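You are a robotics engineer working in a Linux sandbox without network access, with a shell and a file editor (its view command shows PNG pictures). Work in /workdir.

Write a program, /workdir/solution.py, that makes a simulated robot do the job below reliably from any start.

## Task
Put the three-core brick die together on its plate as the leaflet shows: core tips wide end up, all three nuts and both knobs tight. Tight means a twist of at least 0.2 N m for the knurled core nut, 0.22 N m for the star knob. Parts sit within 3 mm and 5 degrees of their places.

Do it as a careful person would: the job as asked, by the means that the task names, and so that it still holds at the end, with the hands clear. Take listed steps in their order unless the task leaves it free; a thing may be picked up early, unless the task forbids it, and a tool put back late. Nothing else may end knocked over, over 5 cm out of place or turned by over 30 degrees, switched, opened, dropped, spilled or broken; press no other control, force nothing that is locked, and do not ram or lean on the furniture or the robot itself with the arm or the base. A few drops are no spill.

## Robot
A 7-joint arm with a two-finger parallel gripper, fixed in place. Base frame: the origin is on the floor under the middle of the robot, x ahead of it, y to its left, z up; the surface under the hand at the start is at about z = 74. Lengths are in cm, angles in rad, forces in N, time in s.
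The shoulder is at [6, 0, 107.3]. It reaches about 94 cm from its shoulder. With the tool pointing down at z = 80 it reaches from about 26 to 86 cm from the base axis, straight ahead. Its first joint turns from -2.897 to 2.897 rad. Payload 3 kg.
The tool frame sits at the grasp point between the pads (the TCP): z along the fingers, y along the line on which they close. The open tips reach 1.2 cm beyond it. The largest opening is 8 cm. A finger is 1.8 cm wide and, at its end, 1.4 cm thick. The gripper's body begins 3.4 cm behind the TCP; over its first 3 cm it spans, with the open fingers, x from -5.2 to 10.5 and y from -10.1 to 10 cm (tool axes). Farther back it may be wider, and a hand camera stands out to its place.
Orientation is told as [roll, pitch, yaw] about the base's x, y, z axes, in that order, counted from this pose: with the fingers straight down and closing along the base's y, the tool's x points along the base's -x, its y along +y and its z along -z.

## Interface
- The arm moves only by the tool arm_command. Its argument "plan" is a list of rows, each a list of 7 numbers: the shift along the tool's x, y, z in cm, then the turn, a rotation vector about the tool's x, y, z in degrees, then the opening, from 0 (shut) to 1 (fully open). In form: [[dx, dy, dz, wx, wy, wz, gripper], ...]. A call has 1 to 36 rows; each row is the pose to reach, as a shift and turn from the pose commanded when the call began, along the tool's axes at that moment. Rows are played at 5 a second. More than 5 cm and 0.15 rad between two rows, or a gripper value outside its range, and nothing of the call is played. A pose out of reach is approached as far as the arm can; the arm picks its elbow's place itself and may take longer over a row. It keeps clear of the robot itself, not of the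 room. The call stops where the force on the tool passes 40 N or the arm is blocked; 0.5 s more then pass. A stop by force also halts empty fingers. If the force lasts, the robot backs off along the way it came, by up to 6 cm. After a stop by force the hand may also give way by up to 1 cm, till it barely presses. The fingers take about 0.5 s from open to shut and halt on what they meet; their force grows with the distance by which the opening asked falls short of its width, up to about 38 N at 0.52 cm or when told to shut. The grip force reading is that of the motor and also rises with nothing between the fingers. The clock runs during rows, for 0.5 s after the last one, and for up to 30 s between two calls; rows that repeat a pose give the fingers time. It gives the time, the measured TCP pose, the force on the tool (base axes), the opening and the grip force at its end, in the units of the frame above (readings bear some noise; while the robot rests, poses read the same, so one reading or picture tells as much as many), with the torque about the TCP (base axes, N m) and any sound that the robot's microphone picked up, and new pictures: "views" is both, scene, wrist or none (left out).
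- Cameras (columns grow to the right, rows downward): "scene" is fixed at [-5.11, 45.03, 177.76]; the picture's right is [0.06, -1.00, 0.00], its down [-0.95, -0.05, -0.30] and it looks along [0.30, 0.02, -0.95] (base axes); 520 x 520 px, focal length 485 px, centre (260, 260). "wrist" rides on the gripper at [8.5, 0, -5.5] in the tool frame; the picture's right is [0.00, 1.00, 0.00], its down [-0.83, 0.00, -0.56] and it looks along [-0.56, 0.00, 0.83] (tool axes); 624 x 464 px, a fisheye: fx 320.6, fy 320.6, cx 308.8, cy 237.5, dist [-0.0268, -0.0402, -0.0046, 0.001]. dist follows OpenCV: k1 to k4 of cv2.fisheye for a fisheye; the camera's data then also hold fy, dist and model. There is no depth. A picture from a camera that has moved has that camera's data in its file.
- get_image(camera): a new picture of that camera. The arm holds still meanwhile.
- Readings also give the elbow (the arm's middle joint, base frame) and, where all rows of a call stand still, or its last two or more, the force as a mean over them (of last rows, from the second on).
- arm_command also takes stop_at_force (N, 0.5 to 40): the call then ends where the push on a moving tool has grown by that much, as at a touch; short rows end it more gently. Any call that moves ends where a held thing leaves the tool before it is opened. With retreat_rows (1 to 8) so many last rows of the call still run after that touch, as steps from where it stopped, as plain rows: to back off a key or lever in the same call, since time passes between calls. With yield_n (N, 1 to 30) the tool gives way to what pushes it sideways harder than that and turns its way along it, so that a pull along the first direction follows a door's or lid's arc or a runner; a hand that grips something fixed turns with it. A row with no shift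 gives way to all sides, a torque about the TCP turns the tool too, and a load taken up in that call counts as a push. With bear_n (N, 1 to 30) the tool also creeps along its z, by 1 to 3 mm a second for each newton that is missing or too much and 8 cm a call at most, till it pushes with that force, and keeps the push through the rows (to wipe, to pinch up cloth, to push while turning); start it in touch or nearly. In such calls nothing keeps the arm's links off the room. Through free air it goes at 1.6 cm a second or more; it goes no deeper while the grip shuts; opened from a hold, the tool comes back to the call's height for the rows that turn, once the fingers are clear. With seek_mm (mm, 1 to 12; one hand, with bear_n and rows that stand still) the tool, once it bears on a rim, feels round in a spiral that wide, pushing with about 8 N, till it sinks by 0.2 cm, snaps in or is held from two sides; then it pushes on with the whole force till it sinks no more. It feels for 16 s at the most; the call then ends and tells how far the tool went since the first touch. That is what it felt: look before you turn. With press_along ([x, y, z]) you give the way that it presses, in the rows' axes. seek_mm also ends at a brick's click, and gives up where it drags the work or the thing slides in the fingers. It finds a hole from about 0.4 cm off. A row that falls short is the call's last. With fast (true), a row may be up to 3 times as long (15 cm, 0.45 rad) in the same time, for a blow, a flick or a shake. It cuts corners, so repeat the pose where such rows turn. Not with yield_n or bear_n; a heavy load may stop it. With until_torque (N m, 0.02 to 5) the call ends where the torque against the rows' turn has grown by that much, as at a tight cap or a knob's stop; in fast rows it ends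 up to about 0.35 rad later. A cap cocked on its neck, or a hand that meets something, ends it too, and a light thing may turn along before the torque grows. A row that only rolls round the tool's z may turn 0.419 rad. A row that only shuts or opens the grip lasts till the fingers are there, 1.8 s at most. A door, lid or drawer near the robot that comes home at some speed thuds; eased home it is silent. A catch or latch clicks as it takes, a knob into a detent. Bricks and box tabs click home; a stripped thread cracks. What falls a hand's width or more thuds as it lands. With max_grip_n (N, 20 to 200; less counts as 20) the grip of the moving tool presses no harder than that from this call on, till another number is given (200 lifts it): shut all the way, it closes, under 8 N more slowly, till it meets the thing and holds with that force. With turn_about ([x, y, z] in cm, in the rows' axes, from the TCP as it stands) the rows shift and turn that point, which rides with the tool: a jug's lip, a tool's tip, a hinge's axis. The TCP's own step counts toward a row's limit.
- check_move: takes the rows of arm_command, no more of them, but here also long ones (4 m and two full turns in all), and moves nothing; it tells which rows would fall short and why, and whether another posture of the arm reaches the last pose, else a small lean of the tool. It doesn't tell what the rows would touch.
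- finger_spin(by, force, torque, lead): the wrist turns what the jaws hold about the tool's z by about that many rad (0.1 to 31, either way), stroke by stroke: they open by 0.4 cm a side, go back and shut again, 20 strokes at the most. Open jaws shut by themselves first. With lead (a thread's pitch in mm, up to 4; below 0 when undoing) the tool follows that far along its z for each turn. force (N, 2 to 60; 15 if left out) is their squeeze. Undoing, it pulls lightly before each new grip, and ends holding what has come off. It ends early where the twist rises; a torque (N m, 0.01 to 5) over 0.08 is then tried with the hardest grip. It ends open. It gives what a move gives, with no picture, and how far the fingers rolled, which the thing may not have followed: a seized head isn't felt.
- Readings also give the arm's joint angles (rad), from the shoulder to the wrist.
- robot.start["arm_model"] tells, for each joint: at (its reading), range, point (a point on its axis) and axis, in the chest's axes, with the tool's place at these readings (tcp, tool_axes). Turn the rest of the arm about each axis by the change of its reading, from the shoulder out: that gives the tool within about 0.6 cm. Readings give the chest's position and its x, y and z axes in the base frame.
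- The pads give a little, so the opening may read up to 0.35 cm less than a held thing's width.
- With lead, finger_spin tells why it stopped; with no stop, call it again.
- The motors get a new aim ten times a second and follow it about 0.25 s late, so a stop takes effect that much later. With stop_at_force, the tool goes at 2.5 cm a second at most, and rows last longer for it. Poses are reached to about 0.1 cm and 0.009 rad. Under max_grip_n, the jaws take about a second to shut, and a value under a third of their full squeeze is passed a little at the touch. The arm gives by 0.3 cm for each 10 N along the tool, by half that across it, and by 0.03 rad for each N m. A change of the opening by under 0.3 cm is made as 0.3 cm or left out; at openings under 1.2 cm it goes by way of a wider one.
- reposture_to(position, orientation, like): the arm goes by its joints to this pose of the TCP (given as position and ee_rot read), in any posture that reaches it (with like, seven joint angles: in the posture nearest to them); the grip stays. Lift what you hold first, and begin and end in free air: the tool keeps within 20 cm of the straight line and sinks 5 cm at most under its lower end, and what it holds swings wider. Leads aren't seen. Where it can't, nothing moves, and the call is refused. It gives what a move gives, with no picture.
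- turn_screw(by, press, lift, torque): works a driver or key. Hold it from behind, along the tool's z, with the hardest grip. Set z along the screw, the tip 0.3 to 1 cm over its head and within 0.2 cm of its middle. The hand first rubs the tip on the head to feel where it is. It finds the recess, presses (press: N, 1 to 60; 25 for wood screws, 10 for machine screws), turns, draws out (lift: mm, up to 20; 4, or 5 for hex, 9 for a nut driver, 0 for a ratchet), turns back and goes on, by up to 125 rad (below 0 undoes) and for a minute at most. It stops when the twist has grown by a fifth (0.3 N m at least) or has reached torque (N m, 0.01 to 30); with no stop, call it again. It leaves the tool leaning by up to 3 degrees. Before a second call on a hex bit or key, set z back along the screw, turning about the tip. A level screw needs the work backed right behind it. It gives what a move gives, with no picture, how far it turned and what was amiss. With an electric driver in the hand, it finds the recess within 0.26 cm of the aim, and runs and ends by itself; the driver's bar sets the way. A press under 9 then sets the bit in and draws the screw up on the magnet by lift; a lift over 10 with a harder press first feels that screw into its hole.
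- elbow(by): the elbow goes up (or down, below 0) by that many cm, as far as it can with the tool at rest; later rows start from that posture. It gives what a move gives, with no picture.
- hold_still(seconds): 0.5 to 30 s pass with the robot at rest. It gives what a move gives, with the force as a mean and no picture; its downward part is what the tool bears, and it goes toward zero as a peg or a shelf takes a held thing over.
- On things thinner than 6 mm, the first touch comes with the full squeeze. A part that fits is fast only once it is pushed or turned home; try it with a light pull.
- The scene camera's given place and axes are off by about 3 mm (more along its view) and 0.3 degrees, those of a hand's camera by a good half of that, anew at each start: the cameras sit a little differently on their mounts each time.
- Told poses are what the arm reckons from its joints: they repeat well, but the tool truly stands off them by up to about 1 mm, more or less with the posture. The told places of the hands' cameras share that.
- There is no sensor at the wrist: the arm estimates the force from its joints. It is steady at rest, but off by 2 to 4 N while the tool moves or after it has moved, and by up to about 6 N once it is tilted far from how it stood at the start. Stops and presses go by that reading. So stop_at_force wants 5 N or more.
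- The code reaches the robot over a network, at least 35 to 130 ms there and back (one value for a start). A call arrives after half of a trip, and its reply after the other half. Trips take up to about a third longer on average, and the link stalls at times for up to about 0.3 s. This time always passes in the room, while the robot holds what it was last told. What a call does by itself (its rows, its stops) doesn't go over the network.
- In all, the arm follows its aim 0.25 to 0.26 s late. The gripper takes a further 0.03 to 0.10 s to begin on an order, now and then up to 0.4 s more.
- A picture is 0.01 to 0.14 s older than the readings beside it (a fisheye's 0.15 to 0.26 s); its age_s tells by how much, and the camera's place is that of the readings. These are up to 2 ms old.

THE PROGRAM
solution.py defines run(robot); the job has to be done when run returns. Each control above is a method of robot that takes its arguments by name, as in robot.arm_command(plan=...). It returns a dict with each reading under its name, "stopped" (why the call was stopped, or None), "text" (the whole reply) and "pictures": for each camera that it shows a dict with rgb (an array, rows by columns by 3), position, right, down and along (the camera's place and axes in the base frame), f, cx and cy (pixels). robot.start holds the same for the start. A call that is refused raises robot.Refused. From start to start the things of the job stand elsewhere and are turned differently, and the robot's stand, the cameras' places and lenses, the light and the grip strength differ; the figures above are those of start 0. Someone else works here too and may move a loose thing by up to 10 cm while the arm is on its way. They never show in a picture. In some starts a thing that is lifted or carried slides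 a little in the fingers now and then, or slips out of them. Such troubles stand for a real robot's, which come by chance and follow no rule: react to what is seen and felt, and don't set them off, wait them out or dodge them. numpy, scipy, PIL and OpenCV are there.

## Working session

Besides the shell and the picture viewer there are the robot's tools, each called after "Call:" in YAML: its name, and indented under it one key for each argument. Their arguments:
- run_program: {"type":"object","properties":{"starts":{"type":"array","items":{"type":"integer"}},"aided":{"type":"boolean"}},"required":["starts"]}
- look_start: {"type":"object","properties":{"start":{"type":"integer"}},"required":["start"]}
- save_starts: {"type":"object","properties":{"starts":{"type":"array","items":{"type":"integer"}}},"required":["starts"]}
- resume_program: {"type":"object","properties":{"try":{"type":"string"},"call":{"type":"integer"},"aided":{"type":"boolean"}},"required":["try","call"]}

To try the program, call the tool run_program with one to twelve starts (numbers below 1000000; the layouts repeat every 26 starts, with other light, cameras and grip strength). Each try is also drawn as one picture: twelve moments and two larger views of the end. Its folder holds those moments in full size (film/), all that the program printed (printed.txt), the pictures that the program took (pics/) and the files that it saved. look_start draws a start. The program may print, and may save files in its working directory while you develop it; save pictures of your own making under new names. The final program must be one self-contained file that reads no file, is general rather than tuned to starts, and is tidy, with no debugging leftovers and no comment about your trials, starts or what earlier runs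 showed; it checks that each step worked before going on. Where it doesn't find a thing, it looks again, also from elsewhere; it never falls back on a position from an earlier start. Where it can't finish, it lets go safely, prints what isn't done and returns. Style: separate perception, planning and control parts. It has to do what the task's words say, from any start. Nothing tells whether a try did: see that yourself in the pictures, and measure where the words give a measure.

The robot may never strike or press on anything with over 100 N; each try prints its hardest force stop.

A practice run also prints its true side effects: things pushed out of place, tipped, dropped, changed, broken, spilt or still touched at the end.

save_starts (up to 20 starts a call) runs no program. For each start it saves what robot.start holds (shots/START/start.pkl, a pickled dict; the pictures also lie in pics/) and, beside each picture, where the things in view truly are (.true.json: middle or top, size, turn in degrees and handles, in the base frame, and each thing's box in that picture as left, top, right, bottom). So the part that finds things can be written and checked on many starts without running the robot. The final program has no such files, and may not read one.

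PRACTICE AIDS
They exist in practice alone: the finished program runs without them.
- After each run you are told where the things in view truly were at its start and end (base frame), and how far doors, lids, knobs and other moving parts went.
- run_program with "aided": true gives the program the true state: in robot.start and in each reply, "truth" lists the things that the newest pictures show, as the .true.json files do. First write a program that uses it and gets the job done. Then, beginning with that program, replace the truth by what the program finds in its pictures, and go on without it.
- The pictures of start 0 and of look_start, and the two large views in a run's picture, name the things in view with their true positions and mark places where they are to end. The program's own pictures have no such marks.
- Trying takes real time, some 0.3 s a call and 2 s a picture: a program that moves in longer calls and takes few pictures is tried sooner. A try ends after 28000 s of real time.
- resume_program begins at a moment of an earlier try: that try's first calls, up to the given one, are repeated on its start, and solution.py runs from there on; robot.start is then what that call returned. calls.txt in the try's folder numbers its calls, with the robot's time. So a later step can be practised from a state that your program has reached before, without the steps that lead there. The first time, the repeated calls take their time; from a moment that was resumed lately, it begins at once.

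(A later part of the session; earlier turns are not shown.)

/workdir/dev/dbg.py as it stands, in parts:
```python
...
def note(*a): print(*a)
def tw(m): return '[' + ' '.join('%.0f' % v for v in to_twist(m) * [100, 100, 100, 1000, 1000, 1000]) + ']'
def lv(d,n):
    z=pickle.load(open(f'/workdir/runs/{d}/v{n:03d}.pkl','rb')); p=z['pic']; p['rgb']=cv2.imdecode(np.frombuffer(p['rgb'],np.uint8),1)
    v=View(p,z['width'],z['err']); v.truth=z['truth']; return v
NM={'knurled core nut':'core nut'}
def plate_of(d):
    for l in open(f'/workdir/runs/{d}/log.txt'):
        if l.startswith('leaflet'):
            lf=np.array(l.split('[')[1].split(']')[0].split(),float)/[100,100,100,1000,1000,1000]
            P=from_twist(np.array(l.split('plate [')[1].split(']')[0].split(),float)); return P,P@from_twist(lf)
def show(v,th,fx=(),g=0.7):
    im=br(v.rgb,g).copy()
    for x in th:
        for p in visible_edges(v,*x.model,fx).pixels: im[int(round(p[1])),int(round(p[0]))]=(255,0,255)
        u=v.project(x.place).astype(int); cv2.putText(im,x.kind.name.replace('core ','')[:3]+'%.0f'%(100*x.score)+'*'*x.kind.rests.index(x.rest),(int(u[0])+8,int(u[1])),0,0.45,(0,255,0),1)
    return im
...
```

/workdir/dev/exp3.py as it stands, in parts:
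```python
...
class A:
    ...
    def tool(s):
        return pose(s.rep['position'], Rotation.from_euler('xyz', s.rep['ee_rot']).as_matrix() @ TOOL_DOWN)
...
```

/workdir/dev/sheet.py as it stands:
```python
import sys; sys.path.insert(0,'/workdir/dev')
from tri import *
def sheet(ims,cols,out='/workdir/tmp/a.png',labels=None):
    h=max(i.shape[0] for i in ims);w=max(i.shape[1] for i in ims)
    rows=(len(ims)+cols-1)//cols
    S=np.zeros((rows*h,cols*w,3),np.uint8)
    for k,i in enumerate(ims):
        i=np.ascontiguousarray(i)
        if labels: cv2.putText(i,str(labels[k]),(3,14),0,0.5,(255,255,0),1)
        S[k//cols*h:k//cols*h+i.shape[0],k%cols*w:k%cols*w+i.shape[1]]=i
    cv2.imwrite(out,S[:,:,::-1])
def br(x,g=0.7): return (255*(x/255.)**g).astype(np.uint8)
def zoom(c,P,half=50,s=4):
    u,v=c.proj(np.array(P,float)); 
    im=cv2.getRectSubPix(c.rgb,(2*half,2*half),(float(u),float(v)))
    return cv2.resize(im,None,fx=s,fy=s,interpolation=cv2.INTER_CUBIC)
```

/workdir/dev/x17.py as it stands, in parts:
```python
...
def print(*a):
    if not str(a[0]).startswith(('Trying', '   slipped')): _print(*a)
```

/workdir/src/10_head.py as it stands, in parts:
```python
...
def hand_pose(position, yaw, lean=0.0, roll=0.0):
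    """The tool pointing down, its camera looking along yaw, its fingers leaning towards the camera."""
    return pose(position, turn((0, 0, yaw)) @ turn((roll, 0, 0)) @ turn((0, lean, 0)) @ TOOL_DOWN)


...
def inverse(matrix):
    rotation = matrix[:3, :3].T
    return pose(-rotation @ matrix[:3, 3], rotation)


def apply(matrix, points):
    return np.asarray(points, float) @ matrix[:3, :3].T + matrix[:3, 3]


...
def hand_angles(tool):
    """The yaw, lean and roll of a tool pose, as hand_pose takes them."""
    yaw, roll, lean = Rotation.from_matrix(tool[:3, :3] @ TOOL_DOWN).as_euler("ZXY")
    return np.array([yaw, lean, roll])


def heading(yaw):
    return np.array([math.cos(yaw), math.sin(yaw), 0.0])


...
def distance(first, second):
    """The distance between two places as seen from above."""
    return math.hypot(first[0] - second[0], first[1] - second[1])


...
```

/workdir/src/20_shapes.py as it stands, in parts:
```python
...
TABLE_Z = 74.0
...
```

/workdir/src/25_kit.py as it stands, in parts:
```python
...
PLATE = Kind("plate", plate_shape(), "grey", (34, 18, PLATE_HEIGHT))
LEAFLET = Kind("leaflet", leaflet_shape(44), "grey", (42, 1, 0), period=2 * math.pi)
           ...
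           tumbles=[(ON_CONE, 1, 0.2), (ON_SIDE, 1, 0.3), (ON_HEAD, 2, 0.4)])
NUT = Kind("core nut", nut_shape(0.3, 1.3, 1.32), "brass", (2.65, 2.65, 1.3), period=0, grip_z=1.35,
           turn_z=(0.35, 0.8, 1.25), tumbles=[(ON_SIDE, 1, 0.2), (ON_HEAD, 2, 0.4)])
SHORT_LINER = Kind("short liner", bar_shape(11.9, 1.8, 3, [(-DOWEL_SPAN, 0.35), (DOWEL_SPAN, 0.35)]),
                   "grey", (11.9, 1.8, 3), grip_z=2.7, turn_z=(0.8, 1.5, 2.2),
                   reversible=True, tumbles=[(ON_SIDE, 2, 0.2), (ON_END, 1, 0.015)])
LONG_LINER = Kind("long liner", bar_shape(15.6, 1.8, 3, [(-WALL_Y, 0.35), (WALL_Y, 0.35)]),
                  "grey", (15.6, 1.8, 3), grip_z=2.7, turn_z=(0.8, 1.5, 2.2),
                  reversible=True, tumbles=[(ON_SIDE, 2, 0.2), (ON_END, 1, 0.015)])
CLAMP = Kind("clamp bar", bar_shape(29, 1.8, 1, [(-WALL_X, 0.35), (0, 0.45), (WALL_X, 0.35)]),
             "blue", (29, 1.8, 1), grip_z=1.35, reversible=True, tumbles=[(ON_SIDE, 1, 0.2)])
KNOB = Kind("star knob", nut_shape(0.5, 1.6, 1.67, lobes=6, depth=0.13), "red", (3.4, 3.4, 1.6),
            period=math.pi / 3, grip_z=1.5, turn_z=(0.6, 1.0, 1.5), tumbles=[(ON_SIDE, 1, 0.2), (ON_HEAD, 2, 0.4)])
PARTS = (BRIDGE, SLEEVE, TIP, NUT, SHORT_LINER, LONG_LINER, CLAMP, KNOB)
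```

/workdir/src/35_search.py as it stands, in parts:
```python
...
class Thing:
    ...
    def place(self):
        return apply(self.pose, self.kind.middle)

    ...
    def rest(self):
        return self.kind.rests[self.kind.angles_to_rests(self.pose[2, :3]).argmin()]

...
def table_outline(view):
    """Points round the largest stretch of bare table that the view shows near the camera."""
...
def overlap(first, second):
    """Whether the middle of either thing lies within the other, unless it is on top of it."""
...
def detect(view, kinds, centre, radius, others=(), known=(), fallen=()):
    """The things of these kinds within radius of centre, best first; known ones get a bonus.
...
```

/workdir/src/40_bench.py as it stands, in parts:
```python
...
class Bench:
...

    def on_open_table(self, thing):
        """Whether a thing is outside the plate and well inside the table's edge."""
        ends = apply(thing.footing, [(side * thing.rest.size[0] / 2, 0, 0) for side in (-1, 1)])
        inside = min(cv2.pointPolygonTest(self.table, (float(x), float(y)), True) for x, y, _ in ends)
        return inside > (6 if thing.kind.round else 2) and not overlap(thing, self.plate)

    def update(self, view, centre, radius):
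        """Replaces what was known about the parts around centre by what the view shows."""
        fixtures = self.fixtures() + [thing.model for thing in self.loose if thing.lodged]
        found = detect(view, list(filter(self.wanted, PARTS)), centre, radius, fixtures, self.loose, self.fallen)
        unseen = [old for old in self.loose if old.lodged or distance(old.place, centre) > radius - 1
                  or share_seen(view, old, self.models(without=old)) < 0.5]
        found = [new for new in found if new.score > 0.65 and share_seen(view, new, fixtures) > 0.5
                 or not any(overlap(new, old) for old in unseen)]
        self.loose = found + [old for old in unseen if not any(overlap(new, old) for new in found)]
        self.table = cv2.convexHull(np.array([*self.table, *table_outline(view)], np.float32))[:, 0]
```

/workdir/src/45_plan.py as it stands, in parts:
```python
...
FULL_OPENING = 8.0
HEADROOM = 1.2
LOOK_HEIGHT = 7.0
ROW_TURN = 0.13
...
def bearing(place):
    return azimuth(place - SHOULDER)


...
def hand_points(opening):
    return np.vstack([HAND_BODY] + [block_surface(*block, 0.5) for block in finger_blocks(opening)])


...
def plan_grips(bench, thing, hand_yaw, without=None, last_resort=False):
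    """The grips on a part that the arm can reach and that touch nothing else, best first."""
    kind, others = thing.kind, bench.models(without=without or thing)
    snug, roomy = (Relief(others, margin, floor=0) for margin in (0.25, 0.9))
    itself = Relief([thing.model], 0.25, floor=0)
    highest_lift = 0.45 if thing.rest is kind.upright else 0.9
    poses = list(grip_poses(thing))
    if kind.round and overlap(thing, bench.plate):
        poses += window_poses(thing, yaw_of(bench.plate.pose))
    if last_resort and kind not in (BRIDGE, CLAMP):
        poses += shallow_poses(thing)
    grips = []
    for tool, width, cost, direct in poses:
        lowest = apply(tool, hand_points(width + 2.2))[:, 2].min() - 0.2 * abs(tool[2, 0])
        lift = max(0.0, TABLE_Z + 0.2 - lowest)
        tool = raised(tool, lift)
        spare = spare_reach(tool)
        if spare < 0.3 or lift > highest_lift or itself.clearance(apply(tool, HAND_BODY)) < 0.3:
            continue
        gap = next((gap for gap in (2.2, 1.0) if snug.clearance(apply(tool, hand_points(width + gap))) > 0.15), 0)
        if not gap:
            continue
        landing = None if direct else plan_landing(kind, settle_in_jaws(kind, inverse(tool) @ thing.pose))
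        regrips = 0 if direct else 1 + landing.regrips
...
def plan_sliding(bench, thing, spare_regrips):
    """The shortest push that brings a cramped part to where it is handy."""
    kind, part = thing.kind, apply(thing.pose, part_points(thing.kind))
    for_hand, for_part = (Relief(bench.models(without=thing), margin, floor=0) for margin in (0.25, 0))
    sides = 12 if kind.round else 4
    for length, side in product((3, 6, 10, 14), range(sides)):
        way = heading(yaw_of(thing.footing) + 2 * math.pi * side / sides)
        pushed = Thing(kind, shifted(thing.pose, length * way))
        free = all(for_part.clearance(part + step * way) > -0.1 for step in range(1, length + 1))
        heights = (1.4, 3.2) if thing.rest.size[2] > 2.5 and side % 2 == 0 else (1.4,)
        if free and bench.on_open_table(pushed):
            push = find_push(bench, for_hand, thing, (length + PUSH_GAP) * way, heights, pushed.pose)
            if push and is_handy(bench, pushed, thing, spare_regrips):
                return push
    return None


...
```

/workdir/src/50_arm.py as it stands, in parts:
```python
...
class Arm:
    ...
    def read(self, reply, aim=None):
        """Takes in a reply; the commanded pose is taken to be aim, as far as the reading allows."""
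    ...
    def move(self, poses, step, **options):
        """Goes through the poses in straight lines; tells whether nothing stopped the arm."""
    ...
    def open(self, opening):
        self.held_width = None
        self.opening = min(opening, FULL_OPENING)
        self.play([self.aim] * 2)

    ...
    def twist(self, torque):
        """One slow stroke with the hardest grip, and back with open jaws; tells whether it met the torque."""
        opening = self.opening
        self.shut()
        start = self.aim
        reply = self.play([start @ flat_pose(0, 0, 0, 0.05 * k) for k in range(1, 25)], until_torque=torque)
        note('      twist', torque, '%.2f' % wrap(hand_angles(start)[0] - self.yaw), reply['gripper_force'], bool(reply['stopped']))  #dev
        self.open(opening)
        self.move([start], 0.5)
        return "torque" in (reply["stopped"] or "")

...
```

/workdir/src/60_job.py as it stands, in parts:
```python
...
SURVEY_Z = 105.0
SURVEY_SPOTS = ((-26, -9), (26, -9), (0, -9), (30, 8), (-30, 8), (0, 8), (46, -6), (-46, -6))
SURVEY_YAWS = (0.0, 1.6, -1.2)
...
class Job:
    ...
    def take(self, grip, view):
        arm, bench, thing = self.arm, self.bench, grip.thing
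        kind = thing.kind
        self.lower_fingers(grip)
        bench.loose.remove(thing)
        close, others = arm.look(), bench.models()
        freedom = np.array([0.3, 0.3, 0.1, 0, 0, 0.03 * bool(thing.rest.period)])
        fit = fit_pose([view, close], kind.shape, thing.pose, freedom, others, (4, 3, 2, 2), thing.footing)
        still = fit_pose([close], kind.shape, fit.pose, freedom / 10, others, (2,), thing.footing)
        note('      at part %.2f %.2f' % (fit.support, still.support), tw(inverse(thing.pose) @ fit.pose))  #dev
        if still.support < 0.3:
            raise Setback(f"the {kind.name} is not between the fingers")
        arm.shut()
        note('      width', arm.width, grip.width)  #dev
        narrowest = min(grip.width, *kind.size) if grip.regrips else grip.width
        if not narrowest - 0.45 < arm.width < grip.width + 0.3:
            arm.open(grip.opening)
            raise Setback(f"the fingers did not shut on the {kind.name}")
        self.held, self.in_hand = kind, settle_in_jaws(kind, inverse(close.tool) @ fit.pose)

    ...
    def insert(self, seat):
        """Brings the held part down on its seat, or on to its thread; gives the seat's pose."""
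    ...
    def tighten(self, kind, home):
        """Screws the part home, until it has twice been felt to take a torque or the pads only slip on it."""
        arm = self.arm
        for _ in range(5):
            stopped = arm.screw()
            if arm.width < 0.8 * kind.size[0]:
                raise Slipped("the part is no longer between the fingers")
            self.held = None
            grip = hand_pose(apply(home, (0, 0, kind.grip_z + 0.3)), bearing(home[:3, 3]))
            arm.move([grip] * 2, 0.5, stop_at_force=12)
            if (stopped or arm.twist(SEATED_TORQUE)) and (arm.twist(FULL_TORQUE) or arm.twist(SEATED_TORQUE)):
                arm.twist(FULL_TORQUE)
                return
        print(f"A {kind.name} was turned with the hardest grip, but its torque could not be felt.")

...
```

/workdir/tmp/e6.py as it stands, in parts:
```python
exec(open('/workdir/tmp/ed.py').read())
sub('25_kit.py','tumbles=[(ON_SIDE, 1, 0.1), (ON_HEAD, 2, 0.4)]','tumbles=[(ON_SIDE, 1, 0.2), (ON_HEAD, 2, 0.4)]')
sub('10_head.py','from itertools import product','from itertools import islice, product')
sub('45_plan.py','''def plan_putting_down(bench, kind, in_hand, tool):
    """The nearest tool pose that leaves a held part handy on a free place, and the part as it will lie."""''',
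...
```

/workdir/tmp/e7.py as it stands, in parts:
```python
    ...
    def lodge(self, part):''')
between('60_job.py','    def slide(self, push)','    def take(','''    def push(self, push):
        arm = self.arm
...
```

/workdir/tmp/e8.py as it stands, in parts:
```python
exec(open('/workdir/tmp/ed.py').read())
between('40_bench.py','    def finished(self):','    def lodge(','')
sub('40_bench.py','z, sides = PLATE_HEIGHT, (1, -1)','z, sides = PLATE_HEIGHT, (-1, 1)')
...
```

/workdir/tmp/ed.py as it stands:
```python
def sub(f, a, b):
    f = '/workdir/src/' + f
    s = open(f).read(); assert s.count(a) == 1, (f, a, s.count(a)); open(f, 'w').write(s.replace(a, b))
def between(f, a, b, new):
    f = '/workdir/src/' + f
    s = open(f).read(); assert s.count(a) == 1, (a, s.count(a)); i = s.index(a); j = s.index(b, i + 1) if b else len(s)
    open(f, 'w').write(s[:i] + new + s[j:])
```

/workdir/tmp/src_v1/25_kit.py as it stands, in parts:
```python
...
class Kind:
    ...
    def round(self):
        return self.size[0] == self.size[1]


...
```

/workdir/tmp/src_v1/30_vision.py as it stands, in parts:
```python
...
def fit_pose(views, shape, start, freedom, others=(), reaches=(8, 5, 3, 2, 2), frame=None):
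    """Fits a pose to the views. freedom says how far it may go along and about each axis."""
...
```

View /workdir/tmp/a.png

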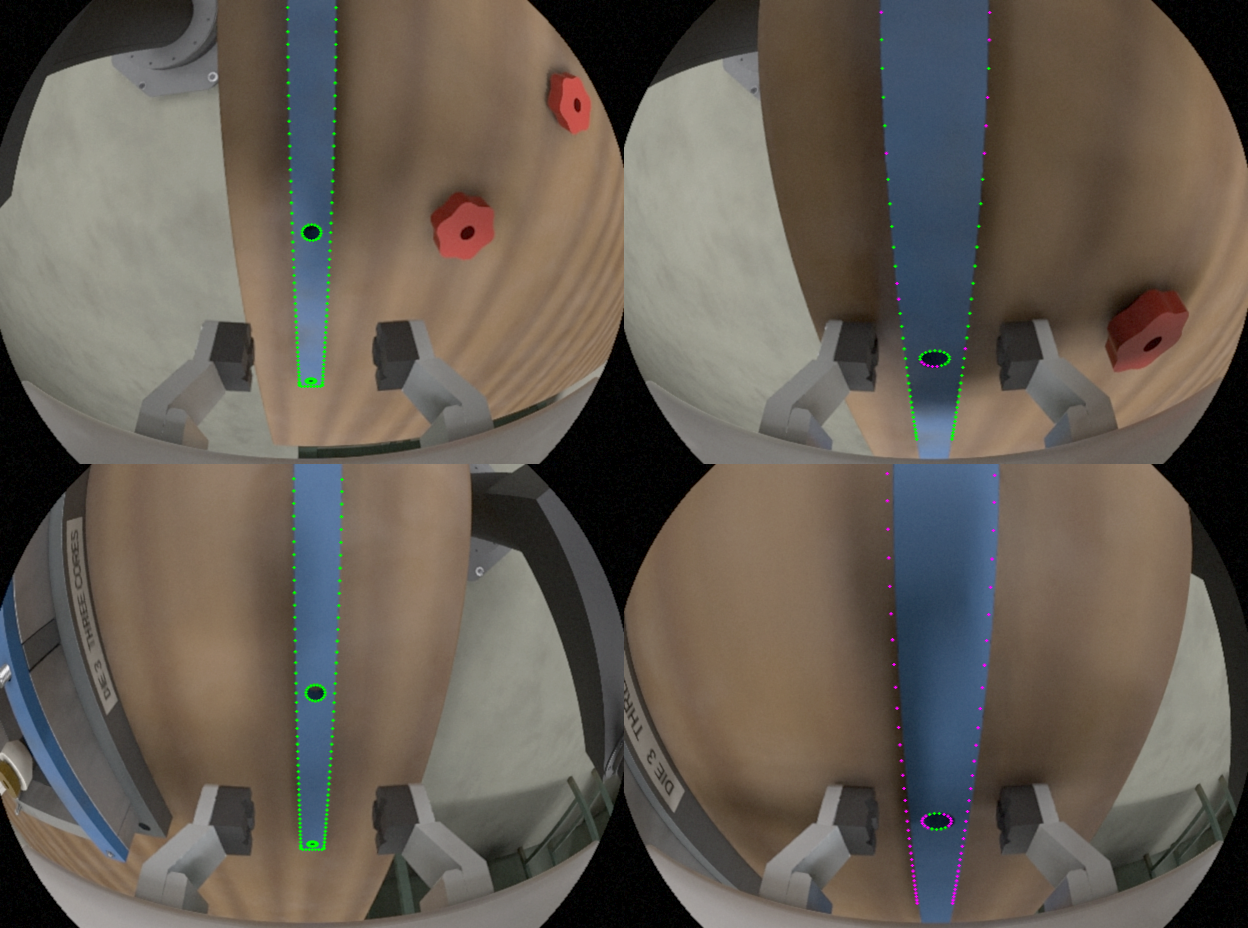

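```bash
cd /workdir; grep -l 'X unwind' runs/034*/log.txt; grep -h -B16 -A6 'X unwind' runs/034*/log.txt | cut -c1-170; grep -h -B3 posture runs/034_start90/log.txt | cut -c1-150 | head -50; grep -h ' spin ' runs/034*/log.txt | awk '{print $10}' | tr -d ']' | sort -n | awk '{a[NR]=$1} END{print a[1],a[int(NR/4)],a[int(NR/2)],a[int(3*NR/4)],a[NR]}'
```

```text
runs/034_start100/log.txt
      twist 0.3 1.20 23.7 False
      spin 463.6 17.977 7 [40.01, 50.03, 81.52] [-0.004, 0.007, -1.313] 3.97 None
      twist 0.3 1.20 23.9 False
      spin 548.8 7.069 9 [40.09, 50.02, 81.72] [0.0, -0.014, 1.147] 4.03 None
      twist 0.3 1.19 23.8 False
      spin 612.5 7.191 7 [40.05, 50.21, 81.72] [-0.004, -0.003, -2.075] 4.03 the twist at the wrist rose to the torque asked for
      twist 0.45 1.20 24.0 False
      twist 0.3 1.19 24.3 False
      spin 652.1 0.96 2 [40.06, 50.18, 81.81] [-0.002, -0.007, -1.619] 4.03 the twist at the wrist rose to the torque asked for
      twist 0.45 0.16 23.9 True
      twist 0.45 1.19 24.5 False
      (v041)
      plate 0.80 991 [8 -2 2 -1 1 -1]
      sits 0.92 77 [-4 -1 -4 -0 -1 -0]
core nut [0. 0.] t 674.4
   Grip [71.69 23.15 74.65] rest 0 r 70 turn -1.31 [0. 0.] open 4.85 regrips 0 cost 0.2
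   X unwind [-0.185, 1.564, 1.613, 1.902, -1.555, 1.609, -3.641] [39.96 50.14 88.79] [-0.92 -0.    0.  ]
      unwound [0.944, -0.387, 0.03, 2.471, 0.016, 1.058, -0.01] [ 29.53  34.8  107.29]
      (v042)
      seen (1.01, 0, array([-0.01, -0.04, -0.  ]))
      (v043)
      at part 0.91 0.91 [-1 2 4 0 0 0]
      width 2.54 2.65
   Grip [ -8.25 -62.43  76.53] rest 0 r 64 turn 1.02 [0. 0.] open 4.0 regrips 1 cost 12.0
      (v078)
      seen None
      posture [-1.07, 0.527, -0.81, 1.7, 0.215, 1.178, -1.134]
      (v079)
  survey (np.float64(64.50984538367564), np.float64(-15.523135966293232)) [0, 0, 0, 0, 0, 2, 2, 2]
      posture [-0.691, 0.269, -0.789, 1.981, 0.068, 1.129, -0.724]
--
      (v087)
  survey (-46, -6) [0, 0, 0, 0, 1, 2, 2, 2]
   Grip [ 17.2  -19.59  76.55] rest 0 r 23 turn -1.15 [ 0.45 -0.  ] open 4.0 regrips 1 cost 16.0
      posture [-0.613, -0.337, -0.892, 3.011, 0.154, 0.635, 0.784]
--
      seen None
      (v089)
  survey (np.float64(21.344679472280156), np.float64(-26.060433890654437)) [0, 0, 0, 0, 0, 2, 2, 2]
      posture [-0.236, -0.229, -0.867, 2.395, -0.257, 1.11, -0.15]
--
      (v103)
      at part 0.75 0.69 [0 -1 -2 -0 -0 2]
      width 1.78 1.8
      posture [-0.063, 0.372, -0.724, 2.395, 0.504, 0.518, -0.412]
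--
      sits 0.96 74 [3 1 -3 -0 -1 0]
clamp bar [ 0.  -6.9] t 1417.5
   Push [ 29.46 -15.51  74.5 ] rest 0 r 28 turn 0.40 [0.2 0. ] open 0.0 regrips 0 cost 0.0
      posture [-0.094, -0.08, -1.098, 2.897, -0.326, 0.487, -0.122]
      (v106)
      seen (0.96, 0, array([-0.69, -0.74,  0.01]))
   Grip [ 32.86 -11.87  74.51] rest 0 r 29 turn 1.23 [0. 0.] open 2.8 regrips 0 cost 2.3
      posture [0.525, -0.093, -1.068, 2.998, -0.417, 0.209, -0.944]
      (v107)
      seen (1.1, 0, array([-0.02, -0.18,  0.01]))
   Push [ 32.83 -12.05  74.52] rest 0 r 29 turn 0.24 [0.2 0. ] open 0.0 regrips 0 cost 0.0
      posture [0.077, -0.154, -1.166, 2.932, -0.429, 0.504, 0.086]
      (v108)
      seen (1.06, 0, array([ 0.03, -0.03,  0.  ]))
   Grip [36.99 -7.76 74.52] rest 0 r 32 turn 1.06 [0. 0.] open 2.8 regrips 0 cost 2.3
      posture [0.679, -0.042, -0.974, 2.965, -0.166, 0.204, -0.939]
--
      (v110)
      at part 0.98 1.00 [-2 -1 3 -0 0 0]
      width 1.78 1.8
      posture [0.417, 0.276, -0.869, 2.578, 0.522, 0.436, -1.698]
--
      sits 0.95 121 [-0 2 6 -0 0 4]
clamp bar [0.  6.9] t 1489.5
   Push [ 35.34 -15.03  74.51] rest 0 r 33 turn 2.85 [0.2 0. ] open 6.0 regrips 0 cost 0.0
      posture [0.377, 0.094, -0.941, 2.955, -0.429, -0.075, -2.477]
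      (v113)
-3.138 -2.212 -1.506 -1.342 3.116
```

```bash
cd /workdir; sed -n '/^def fit_pose/,/^def calibrate/p' src/30_vision.py; python - <<'P'
import glob,re,math
import numpy as np
for f in sorted(glob.glob('/workdir/runs/034*/log.txt')):
    out=[]
    for l in open(f):
        if l.startswith(('core nut','star knob')): out.append('|')
        m=re.match(r'\s+spin \S+ (\S+) (\d+) \[(\S+), (\S+), (\S+)\] \[\S+ \S+ (\S+)\]',l)
        if m:
            t=float(m[6])-math.atan2(float(m[4]),float(m[3])-6); out.append('%.2f'%((t+math.pi)%(2*math.pi)-math.pi))
    print(f[-14:-8],' '.join(out))
P
```

```text
def fit_pose(views, shape, start, freedom, others=(), reaches=(8, 5, 3, 2, 2), frame=None):
    """Fits a pose to the views. freedom says how far it may go along and about each axis."""
    frame = start if frame is None else frame
    inner = inverse(frame) @ start
    prior = np.diag(1 / np.maximum(freedom, 1e-5) ** 2)
    twist = np.zeros(6)
    for reach in reaches:
        place = frame @ from_twist(twist) @ inner
        matches = [match_edges(view, shape, place, others, reach) for view in views]
        for _ in range(3):
            moved = frame @ from_twist(twist)
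            normal, pull = prior.copy(), -prior @ twist
            for edges in matches:
                misses, slopes = edges.misses(moved @ inner)
                rows = by_twist(slopes, apply(moved @ inner, edges.local), moved)
                weighted = rows.T * robust_weights(edges, misses, reach)
                normal += weighted @ rows
                pull -= weighted @ misses
            twist += np.linalg.solve(normal, pull)
    place = frame @ from_twist(twist) @ inner
    matches = [match_edges(view, shape, place, others, 2) for view in views]
    found = np.concatenate([edges.strength * (np.abs(edges.offsets) < 1.0) for edges in matches])
    support = float(found.mean()) if len(found) else 0.0
    return Fit(place, support, len(found), np.sqrt(np.diag(np.linalg.inv(normal))), matches)


def calibrate_mount(views, shape, place, others=()):
art100 | -2.24 -2.29 0.17 -3.05 -2.59 | -2.26 -2.28 -2.27 | -2.32 -2.28 -2.33 | -2.46 -2.46 | -2.27 -2.28
tart79 | -2.36 -2.28 | -2.31 -2.46 -0.36 | -2.43 -2.45 | -2.54 -2.46 | -2.33 0.06 1.12
tart80 | -2.32 -2.28 -0.28 | -2.39 -2.28 | -2.27 -2.27 | -2.45 -2.46 | -2.21 -2.28
tart82 | -2.36 -2.46 | -2.47 -2.45 | -2.47 -2.46 | -2.41 -2.45 | -2.23 -2.29
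tart84 | -2.29 -2.46 | -2.40 -2.46 | -2.41 -2.46 | -2.56 -2.45 | -2.31 -2.28
tart86 | -2.46 -2.46 -0.99 | -2.39 -2.46 -0.14 | -2.42 -2.46 | -2.47 -2.44 | -2.44 -2.45
tart87 | -2.38 -2.45 | -2.45 -2.45 | -2.36 -2.45 | -2.39 -2.46 | -2.37 -2.27
tart88 | -2.37 -2.29 | -2.40 -2.28 | -2.40 -2.28 | -2.49 -2.45 | -2.24 -2.28
tart89 | -2.48 -2.45 | -2.47 -2.46 | -2.48 -2.45 | -2.59 -2.45 | -2.44 -2.45
tart90 | -2.43 -2.45 | -2.52 -2.46 | -2.49 -2.45 | -2.57 -2.46 | -2.31 -2.45
tart94 | -2.37 -2.29 -0.36 | -2.28 -2.28 | -2.35 -2.27 | -2.52 -2.46 | -2.12 -0.91
tart95 | -2.35 -2.28 | -2.45 -2.45 -0.11 | -2.40 -2.45
```

```bash
cd /workdir; dev/lg.sh $(ls runs | grep ^034) | grep -E '==|MOVED|!| S|PUSH|G\(|f-?[0-9]' | cut -c1-260; grep -A75 'short liner \[6.67 6.9' runs/034_start90/log.txt | grep -v posture | cut -c1-150 | head -70
```

```text
== 034_start100
 S S S
nut t276: SLID(0.45>0.84 [-3 0 -7 -0 -6 0]) d0.00 sp18 tw.3@0.65T tw.45@1.20F tw.3@1.20F sp18 tw.3@1.20F sp7 tw.3@1.19F sp7T tw.45@1.20F tw.3@1.19F sp1T tw.45@0.16T tw.45@1.19F s0.92
shortL t1323: G(rest0,1) ASIDE0 SLID(0.27>0.82 [-2 1 40 -9 0 2]) ASIDE0 d-0.00 s0.96
shortL t1384: G(rest0,1) ASIDE0 SLID(0.51>0.76 [-12 0 -2 0 -13 -0]) SLID(0.76>0.87 [-15 0 2 1 -1 -0]) ASIDE0 d0.03 s0.98
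clamp bar t1541: PUSH d0.01 s0.94
== 034_start79
 S S S
sleeve t87: MOVED d3.20 f-0.04 s0.80
sleeve t139: d3.18 f-0.09 s0.84
sleeve t182: d3.13 f-0.13 s0.82
tip t230: d1.42 f0.01 s0.71
tip t271: d1.39 f-0.14 s0.75
tip t324: d3.12 f1.41 f-0.03 s0.71
shortL t1093: SLID(0.52>0.72 [-0 -2 -12 -2 1 1]) d0.05 s0.97
longL t1166: d2.87 f0.02 s0.93
== 034_start80
 S S S S S S S S
sleeve t169: SLID(0.17>0.94 [-10 1 -2 1 -6 -0]) d-0.03 s0.83
tip t228: d1.43 f0.02 s0.80
tip t297: G(rest0,1) ASIDE0 ASIDE0 d0.00 s0.70
nut t560: SLID(0.12>0.94 [-2 1 -11 -0 4 -0]) d-0.03 sp18 tw.3@1.20F sp18 tw.3@0.56T tw.45@0.44T tw.45@1.19F s0.90
nut t756: G(rest0,1) ASIDE0 ASIDE0 !the part slipped out of the fingers SLIP MOVED G(rest0,1) ASIDE0 ASIDE0 d-0.05 sp18 tw.3@1.19F sp18 tw.3@0.49T tw.45@0.55T tw.45@0.10T s0.92
shortL t1118: G(rest0,1) ASIDE0 SLID(0.46>0.83 [-14 1 4 1 6 -0]) ASIDE0 SLID(0.73>0.85 [-6 2 1 -1 1 -0]) d-0.03 s0.98
longL t1180: SLID(0.68>0.78 [-3 1 0 -0 12 -1]) d-0.05 s0.86
longL t1211: SLID(0.60>0.76 [-2 2 1 0 12 -0]) d-0.05 s0.90
clamp bar t1276: F40 !the fingers did not shut on the clamp bar d0.01 s0.98
== 034_start82
 S S S S
sleeve t168: !the core sleeve is not between the fingers d0.03 s0.72
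shortL t1008: G(rest0,1) ASIDE0 ASIDE0 d0.09 s1.00
longL t1068: SLID(0.65>0.76 [-5 1 2 -1 12 -0]) d-0.07 s0.92
longL t1102: SLID(0.45>0.75 [-3 1 -8 1 10 1]) d0.02 s0.94
clamp bar t1166: PUSH d0.04 s0.96
== 034_start84
 S S S S
sleeve t97: d3.10 f-0.34 s0.75
sleeve t177: !the part slipped out of the fingers SLIP !the part slipped out of the fingers SLIP d-0.03 s0.83
nut t354: SLID(0.14>0.92 [2 1 35 -1 1 0]) d-0.04 sp18 tw.3@1.20F sp18 tw.3@0.75T tw.45@1.20F tw.3@0.57T tw.45@1.20F s0.90
nut t575: SLID(0.78>0.96 [2 1 -8 0 -19 -0]) d-0.08 sp18 tw.3@1.20F sp18 tw.3@1.00T tw.45@1.20F tw.3@1.13T tw.45@0.17T s0.94
shortL t1089: G(rest0,1) ASIDE0 ASIDE0 d-0.05 s0.96
longL t1150: !the part slipped out of the fingers SLIP SLID(0.60>0.70 [4 0 -4 -0 -40 1]) d0.03 s0.91
longL t1216: G(rest0,1) MOVED G(rest1,2) ASIDE2 SLID(0.18>0.51 [-4 -2 -1 -2 48 -1]) ASIDE2 G(rest2,1) ASIDE0 SLID(0.33>0.70 [10 2 0 2 221 1]) ASIDE0 !the long liner sits askew in the fingers ASIDE0 SLID(0.07>0.21 [-25 1 88 -1 55 -0]) SLID(0.21>0.86 [-117 -1 14
clamp bar t1408: PUSH !the clamp bar is not between the fingers S d0.02 s0.98
== 034_start86
 S S S
sleeve t149: SLID(0.12>0.88 [1 3 -14 -2 11 -0]) d3.17 f-0.15 s0.69
tip t189: d1.42 f-0.06 s0.73
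tip t230: d1.38 f-0.15 s0.70
clamp bar t1262: PUSH d0.01 s0.94
clamp bar t1318: PUSH PUSH d1.91 f-0.05 s0.95
== 034_start87
 S S S S
tip t260: G(rest0,1) ASIDE0 ASIDE0 d0.02 s0.72
shortL t1068: G(rest0,1) ASIDE0 SLID(0.15>0.84 [-2 0 38 -3 -0 0]) ASIDE0 d0.04 s1.00
star knob t1456: SLID(0.15>0.96 [-9 -0 28 -3 8 -12]) d-0.04 sp18 tw.3@1.20F sp18 tw.3@0.79T tw.45@1.19F tw.3@0.11T tw.45@1.19F s0.99
== 034_start88
 S S S S
nut t700: G(rest0,1) ASIDE0 ASIDE0 d0.05 sp18 tw.3@1.20F sp18 tw.3@0.71T tw.45@0.52T tw.45@0.01T s0.97
longL t1104: SLID(0.56>0.73 [-4 2 2 0 9 0]) d-0.02 s0.95
clamp bar t1143: SLID(0.79>1.00 [-9 1 -0 -2 8 -1]) d0.01 s0.95
== 034_start89
 S S S
sleeve t152: SLID(0.15>0.91 [-4 1 14 -1 4 -0]) d0.03 s0.87
tip t223: d1.89 f0.47 f0.49 SLID(0.18>0.88 [4 0 37 1 80 0]) s0.72
tip t271: d1.40 f-0.14 s0.75
longL t1068: SLID(0.46>0.77 [4 1 26 0 -10 -1]) d-0.01 s0.94
clamp bar t1137: G(rest0,1) ASIDE0 ASIDE0 d0.01 s0.99
clamp bar t1196: PUSH SLID(0.77>1.00 [-1 1 -10 -1 -3 -0]) d-0.02 s0.98
== 034_start90
 S S S S S S S S
tip t249: SLID(0.09>0.94 [1 -0 43 -2 -2 0]) d0.06 s0.80
shortL t996: SLID(0.61>0.76 [-7 -0 3 4 2 -0]) d0.11 s0.96
shortL t1067: S S S S S S S S S S S G(rest0,1) MOVED S S S S S S S S S G(rest0,1) MOVED S S S MOVED S d0.09 s1.00
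clamp bar t1417: PUSH PUSH SLID(0.69>0.96 [-3 -0 12 -1 -3 1]) d0.08 s0.95
clamp bar t1489: PUSH d0.06 s0.98
== 034_start94
 S S
bridge t45: SLID(0.62>0.72 [3 1 -13 -2 -13 -2]) d-0.02 s0.70
shortL t937: G(rest0,1) ASIDE0 ASIDE0 ASIDE0 d0.01 s1.00
shortL t1007: G(rest0,1) ASIDE0 SLID(0.21>0.76 [10 -0 36 -3 -7 0]) ASIDE0 d0.03 s1.00
clamp bar t1160: PUSH d-0.03 s0.97
== 034_start95
 S S S
tip t222: d1.35 f-0.05 s0.70
shortL t947: G(rest0,1) ASIDE0 SLID(0.51>0.81 [7 5 -7 0 -22 -0]) ASIDE0 ASIDE0 !the short liner is not between the fingers d-0.03 s1.00
shortL t1111: G(rest0,1) ASIDE0 SLID(0.18>0.81 [-0 5 38 -3 -12 -1]) ASIDE0 d0.06 s1.00
longL t1168: SLID(0.59>0.72 [4 5 5 1 1 0]) d-0.02 s0.94
longL t1203: SLID(0.41>0.74 [-4 5 2 0 8 0]) d-0.02 s0.94
clamp bar t1241: SLID(0.88>1.00 [-5 4 -2 -2 -7 -0]) d-0.03 s0.92
clamp bar t1274: F40 !the fingers did not get down to the clamp bar S !the clamp bar is not between the fingers S S !the clamp bar is not between the fingers S S S !the clamp bar is not between the fingers S S S
short liner [6.67 6.9 ] t 1067.0
      (v067)
  survey (np.float64(-4.073860180765788), np.float64(6.935657363651941)) [0, 0, 0, 0, 0, 2, 2, 2]
      (v068)
  survey (0, 8) [0, 0, 0, 0, 0, 2, 2, 2]
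      (v069)
  survey (0, -9) [0, 0, 0, 0, 0, 2, 2, 2]
      (v070)
  survey (-30, 8) [0, 0, 0, 0, 0, 2, 2, 2]
      (v071)
  survey (-26, -9) [0, 0, 0, 0, 0, 2, 2, 2]
      (v072)
  survey (26, -9) [0, 0, 0, 0, 0, 2, 2, 2]
      (v073)
  survey (30, 8) [0, 0, 0, 0, 0, 2, 2, 2]
      (v074)
  survey (-46, -6) [0, 0, 0, 0, 0, 2, 2, 2]
      (v075)
  survey (46, -6) [0, 0, 0, 0, 0, 2, 2, 2]
      (v076)
  survey (np.float64(45.97008804985558), np.float64(-6.046885499174358)) [0, 0, 0, 0, 1, 2, 2, 2]
      (v077)
  survey (46, -6) [0, 0, 0, 0, 1, 2, 2, 2]
   Grip [ -8.25 -62.43  76.53] rest 0 r 64 turn 1.02 [0. 0.] open 4.0 regrips 1 cost 12.0
      (v078)
      seen None
      (v079)
  survey (np.float64(64.50984538367564), np.float64(-15.523135966293232)) [0, 0, 0, 0, 0, 2, 2, 2]
      (v080)
  survey (46, -6) [0, 0, 0, 0, 0, 2, 2, 2]
      (v081)
  survey (26, -9) [0, 0, 0, 0, 1, 2, 2, 2]
      (v082)
  survey (30, 8) [0, 0, 0, 0, 1, 2, 2, 2]
      (v083)
  survey (0, -9) [0, 0, 0, 0, 1, 2, 2, 2]
      (v084)
  survey (0, 8) [0, 0, 0, 0, 1, 2, 2, 2]
      (v085)
  survey (-26, -9) [0, 0, 0, 0, 1, 2, 2, 2]
      (v086)
  survey (-30, 8) [0, 0, 0, 0, 1, 2, 2, 2]
      (v087)
  survey (-46, -6) [0, 0, 0, 0, 1, 2, 2, 2]
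   Grip [ 17.2  -19.59  76.55] rest 0 r 23 turn -1.15 [ 0.45 -0.  ] open 4.0 regrips 1 cost 16.0
      (v088)
      seen None
      (v089)
  survey (np.float64(21.344679472280156), np.float64(-26.060433890654437)) [0, 0, 0, 0, 0, 2, 2, 2]
      (v090)
  survey (26, -9) [0, 0, 0, 0, 1, 2, 2, 2]
      (v091)
  survey (0, -9) [0, 0, 0, 0, 2, 1, 2, 2]
   Grip [53.12  3.19 75.5 ] rest 0 r 47 turn 0.83 [0. 0.] open 2.8 regrips 0 cost 2.3
      (v092)
      seen None
      (v093)
  survey (np.float64(-24.844638252524927), np.float64(-18.336032177932616)) [0, 0, 0, 0, 2, 2, 2, 2]
   Grip [49.28  8.38 75.5 ] rest 0 r 44 turn 0.93 [0. 0.] open 4.0 regrips 0 cost 0.9
      (v094)
      seen (1.0, 0, array([ 0.03,  0.09, -0.  ]))
      (v095)
      at part 0.84 0.84 [-0 -2 1 0 -0 1]
      width 1.78 1.8
      (v096)
      in hand short liner firm 0.72 [-1 -0 -1 -0 3 0]
      plate 0.83 962 [4 -5 -3 -2 -0 -4]
      down 0.09 [3.6, 2.1, 4.5] [ 0.08 -0.03  0.09]
      (v097)
      plate 0.75 1191 [6 -4 1 -2 1 -6]
```

```bash
cd /workdir; head -30 runs/034_start90/log.txt | cut -c1-150 | grep -E 'survey|leaf'; head -30 runs/034_start80/log.txt | cut -c1-150 | grep -E 'survey|leaf'; cat > tmp/e4.py <<'P'
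import sys; sys.path.insert(0,'/workdir/dev')
exec(open('/workdir/dev/dbg.py').read())
d='034_start90'
P,L=plate_of(d); fx=[(PLATE.shape,P),(LEAFLET.shape,L)]
ims=[]
for n in (7,13,71,74):
    v=lv(d,n); c=v.tool[:3,3]+5*heading(hand_angles(v.tool)[0])
    th=detect(v,PARTS if n<20 else [SHORT_LINER,LONG_LINER,CLAMP,KNOB],c,27,fx)
    print(n,c,distance(c,(49.4,8.5)),[(x.kind.name,round(float(x.score),2),x.place[:2]) for x in th if distance(x.place,(49.4,8.5))<12])
    ims.append(show(v,th,fx))
sheet(ims,2)
P
timeout 300 python tmp/e4.py
```

```text
leaflet [148 1885 -0 0 0 5] mount [ 0.1   0.1   0.15 -0.    0.    0.  ] plate [48.4947 -27.3894 74.004 -0.0003 0.0 -2.3572]
  survey (-26, -9) [1, 0, 0, 0, 3, 2, 0, 0]
  survey (26, -9) [1, 3, 2, 3, 3, 2, 2, 2]
  survey (0, -9) [1, 3, 2, 3, 3, 2, 2, 2]
  survey (30, 8) [1, 3, 3, 3, 3, 2, 2, 2]
  survey (-30, 8) [1, 3, 3, 3, 3, 2, 2, 2]
  survey (0, 8) [1, 3, 3, 3, 3, 2, 2, 2]
  survey (46, -6) [1, 3, 3, 3, 3, 2, 2, 2]
  survey (-46, -6) [1, 3, 3, 3, 3, 2, 2, 2]
leaflet [-415 2214 2 0 0 13] mount [ 0.08 -0.06 -0.33  0.    0.    0.  ] plate [45.0344 44.9522 73.9847 -0.0001 -0.0 -0.7876]
  survey (-26, -9) [1, 0, 0, 0, 3, 2, 2, 0]
  survey (26, -9) [1, 2, 3, 3, 3, 2, 2, 2]
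  survey (0, -9) [1, 3, 3, 3, 3, 2, 2, 2]
  survey (30, 8) [1, 3, 3, 3, 3, 2, 2, 2]
  survey (-30, 8) [1, 3, 3, 3, 4, 2, 2, 2]
  survey (0, 8) [1, 3, 3, 3, 4, 2, 2, 2]
  survey (46, -6) [1, 3, 3, 3, 4, 2, 2, 2]
  survey (-46, -6) [1, 3, 3, 3, 4, 2, 2, 2]
7 [64.068 -6.216 99.992] 20.778112890445655 [('long liner', 0.78, array([57.578,  1.207])), ('long liner', 0.76, array([54.275,  4.665]))]
13 [ 15.237 -59.254  99.999] 75.87954404310499 []
71 [64.121 -6.178 99.958] 20.78840242882564 [('long liner', 0.81, array([57.531,  1.185])), ('long liner', 0.74, array([54.236,  4.638])), ('short liner', 0.46, array([49.285,  8.413]))]
74 [ 80.364   5.749 100.002] 31.086293776637465 [('long liner', 0.63, array([57.535,  1.154])), ('long liner', 0.56, array([54.236,  4.617]))]
```

View /workdir/tmp/a.png

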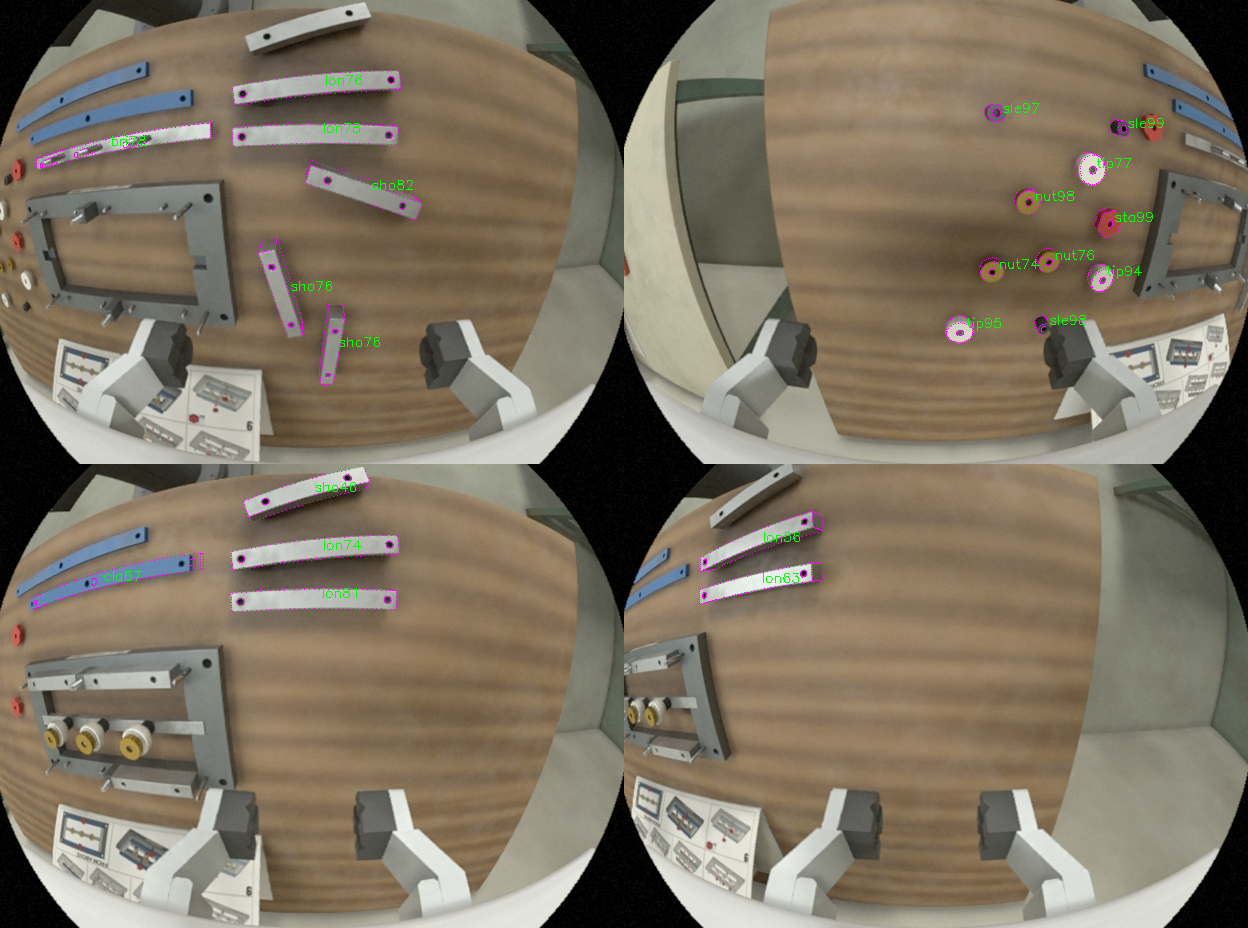

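```bash
cd /workdir; python - <<'P'
exec(open('/workdir/tmp/ed.py').read())
sub('25_kit.py','(2.65, 2.65, 1.3), period=0, grip_z=1.35,','(2.65, 2.65, 1.3), period=0, grip_z=1.45,')
sub('25_kit.py','(29, 1.8, 1), grip_z=1.35,','(29, 1.8, 1), grip_z=1.45,')
sub('25_kit.py','period=math.pi / 3, grip_z=1.5,','period=math.pi / 3, grip_z=1.6,')
sub('45_plan.py','''        lowest = apply(tool, hand_points(width + 2.2))[:, 2].min() - 0.2 * abs(tool[2, 0])
        lift = max(0.0, TABLE_Z + 0.2 - lowest)
''','''        lift = max(0.0, TABLE_Z + FINGER_CLEARANCE - apply(tool, hand_points(width + 2.2))[:, 2].min())
''')
sub('45_plan.py','highest_lift = 0.45 if thing.rest is kind.upright else 0.9','highest_lift = 0.5 if thing.rest is kind.upright else 1.0')
sub('45_plan.py','''HEADROOM = 1.2
''','''HEADROOM, FINGER_CLEARANCE = 1.2, 0.35
''')
sub('45_plan.py','heights = (1.4, 3.2) if thing.rest.size[2] > 2.5 and side % 2 == 0 else (1.4,)','heights = (1.5, 3.2) if thing.rest.size[2] > 2.5 and side % 2 == 0 else (1.5,)')
sub('60_job.py','''SURVEY_SPOTS = ((-26, -9), (26, -9), (0, -9), (30, 8), (-30, 8), (0, 8), (46, -6), (-46, -6))''',
'''SURVEY_SPOTS = ((-26, -9), (26, -9), (0, -9), (30, 8), (-30, 8), (-28, -20), (28, -20), (0, 8), (46, -6), (-46, -6))''')
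sub('60_job.py','''        still = fit_pose([close], kind.shape, fit.pose, freedom / 10, others, (2,), thing.footing)
''','''        still = fit_pose([close], kind.shape, fit.pose, freedom / 10, others, (2,), thing.footing)
        if still.support < 0.5:
            fit = still = fit_pose([close], kind.shape, fit.pose, freedom / 4, others, (8, 5, 3, 2), thing.footing)
''')
sub('60_job.py','''            grip = hand_pose(apply(home, (0, 0, kind.grip_z + 0.3)), bearing(home[:3, 3]))
            arm.move([grip] * 2, 0.5, stop_at_force=12)
''','''            place = apply(home, (0, 0, kind.grip_z + 0.35))
            turning_back = [hand_pose(place, bearing(place) + share * arm.wrist_turn) for share in (0.5, 0, 0)]
            arm.move(turning_back, 0.5, stop_at_force=12)
''')
sub('50_arm.py','''        self.open(opening)
        self.move([start], 0.5)''','''        self.open(opening)
        note('      torque %.3f' % (reply['torque'][2] - self.reply['torque'][2]), reply['torque'][2])  #dev
        self.move([start], 0.5)''')
sub('40_bench.py','''        ends = apply(thing.footing, [(side * thing.rest.size[0] / 2, 0, 0) for side in (-1, 1)])
        inside = min(cv2.pointPolygonTest(self.table, (float(x), float(y)), True) for x, y, _ in ends)
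        return inside > (6 if thing.kind.round else 2) and not overlap(thing, self.plate)
''','''        ends = apply(thing.footing, [(side * thing.rest.size[0] / 2, 0, 0) for side in (-1, 1)])
        return min(map(self.depth_on_table, ends)) > (6 if thing.kind.round else 2) and not overlap(thing, self.plate)
''')
sub('40_bench.py','''    def on_open_table(self, thing):''','''    def depth_on_table(self, place):
        """How far a place is inside the edge of as much of the table as has been seen."""
        return cv2.pointPolygonTest(self.table, (float(place[0]), float(place[1])), True)

    def on_open_table(self, thing):''')
sub('40_bench.py','''        unseen = [old''','''        self.table = cv2.convexHull(np.array([*self.table, *table_outline(view)], np.float32))[:, 0]
        found = [new for new in found if new.score > 0.7 or self.depth_on_table(new.place) > -3]
        unseen = [old''')
sub('40_bench.py','''for new in found)]
        self.table = cv2.convexHull(np.array([*self.table, *table_outline(view)], np.float32))[:, 0]
''','''for new in found)]
''')
P
cat > tmp/e5.py <<'P'
import sys; sys.path.insert(0,'/workdir/dev')
exec(open('/workdir/dev/dbg.py').read())
KN={k.name:k for k in PARTS}
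for f in sorted(glob.glob('/workdir/runs/0[23][0-9]*/log.txt')):
    d=f.split('/')[-2]
    if int(d[:3])<27: continue
    L=open(f).read().split('\n')
    for i,l in enumerate(L):
        m=re.match(r'\s+at part (\S+) (\S+)',l)
        if m and float(m[2])<0.5:
            try:
                n=int(L[i-1].strip()[2:5]); P,Lf=plate_of(d); fx=[(PLATE.shape,P),(LEAFLET.shape,Lf)]
            except Exception as e: continue
            name=[x for x in L[:i] if x[:1]!=' ' and ' t ' in x and '[' in x][-1].split(' [')[0]; k=KN[name]
            v,c=lv(d,n-1),lv(d,n)
            th=detect(v,[k],c.tool[:3,3],6,fx,(),{k})
            if not th: print(d,n,name,'none'); continue
            x=min(th,key=lambda t:distance(t.place,c.tool[:3,3]))
            freedom = np.array([0.3, 0.3, 0.1, 0, 0, 0.03 * bool(x.rest.period)])
            fit = fit_pose([v, c], k.shape, x.pose, freedom, fx, (4, 3, 2, 2), x.footing)
            own = fit_pose([c], k.shape, fit.pose, freedom/4, fx, (8,5,3,2), x.footing)
            tr=lambda w:[t['centre'] for t in w.truth or [] if NM.get(t['name'],t['name'])==k.name and distance(t['centre'],x.place)<12]
            a,b=tr(v),tr(c)
            print(d,n,name,k.rests.index(x.rest),m[1],m[2],'-> %.2f'%own.support,tw(inverse(fit.pose)@own.pose),'same' if all(p in a for p in b) and len(b) else 'MOVED')
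P
timeout 550 python tmp/e5.py
```

```text
027_start40 26 core tip 0 0.40 0.01 -> 0.01 [-0 -0 -0 -0 0 0] MOVED
027_start43 35 core tip 0 0.42 0.03 -> 0.03 [1 -0 0 0 0 0] MOVED
029_start26 23 core sleeve 0 0.52 0.12 -> 0.12 [2 -1 -0 0 0 -0] MOVED
029_start47 20 core sleeve 0 0.48 0.00 -> 0.00 [0 -0 0 0 0 -0] MOVED
029_start49 23 core sleeve 0 0.50 0.00 -> 0.00 [-0 0 0 -0 -0 0] MOVED
029_start50 19 core sleeve 0 0.48 0.00 -> 0.00 [0 0 0 0 0 0] MOVED
030_start32 23 core sleeve 0 0.50 0.00 -> 0.00 [0 0 0 -0 0 0] MOVED
030_start54 147 star knob none
030_start56 55 core sleeve none
030_start62 64 core nut 0 0.59 0.30 -> 0.64 [4 4 4 -0 0 -0] MOVED
030_start64 140 long liner 1 0.65 0.26 -> 0.60 [2 3 -5 -0 -2 -0] same
030_start64 146 long liner 2 0.41 0.38 -> 0.54 [-0 -3 2 3 0 -0] same
030_start66 21 core sleeve 0 0.49 0.00 -> 0.00 [-0 -0 -0 0 -0 -0] MOVED
030_start66 127 long liner 2 0.60 0.47 -> 0.62 [0 5 -0 -2 0 0] same
034_start80 88 long liner 0 0.67 0.45 -> 0.54 [4 -1 1 0 0 2] same
034_start82 24 core sleeve 0 0.53 0.01 -> 0.01 [1 -0 -0 0 0 -0] MOVED
034_start84 106 clamp bar 0 0.67 0.12 -> 1.00 [-2 8 -1 -0 -0 -0] same
034_start95 55 short liner 0 0.55 0.15 -> 0.67 [0 6 1 -0 -0 2] same
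034_start95 73 short liner 0 0.61 0.34 -> 0.73 [-0 8 -0 -0 -0 -1] same
034_start95 92 clamp bar 0 0.65 0.09 -> 0.95 [-0 9 -1 -0 -0 0] same
034_start95 97 clamp bar 0 0.64 0.10 -> 0.95 [4 9 -0 -0 -0 1] same
034_start95 103 clamp bar 0 0.65 0.07 -> 0.94 [-2 11 -1 -0 -0 1] same
```

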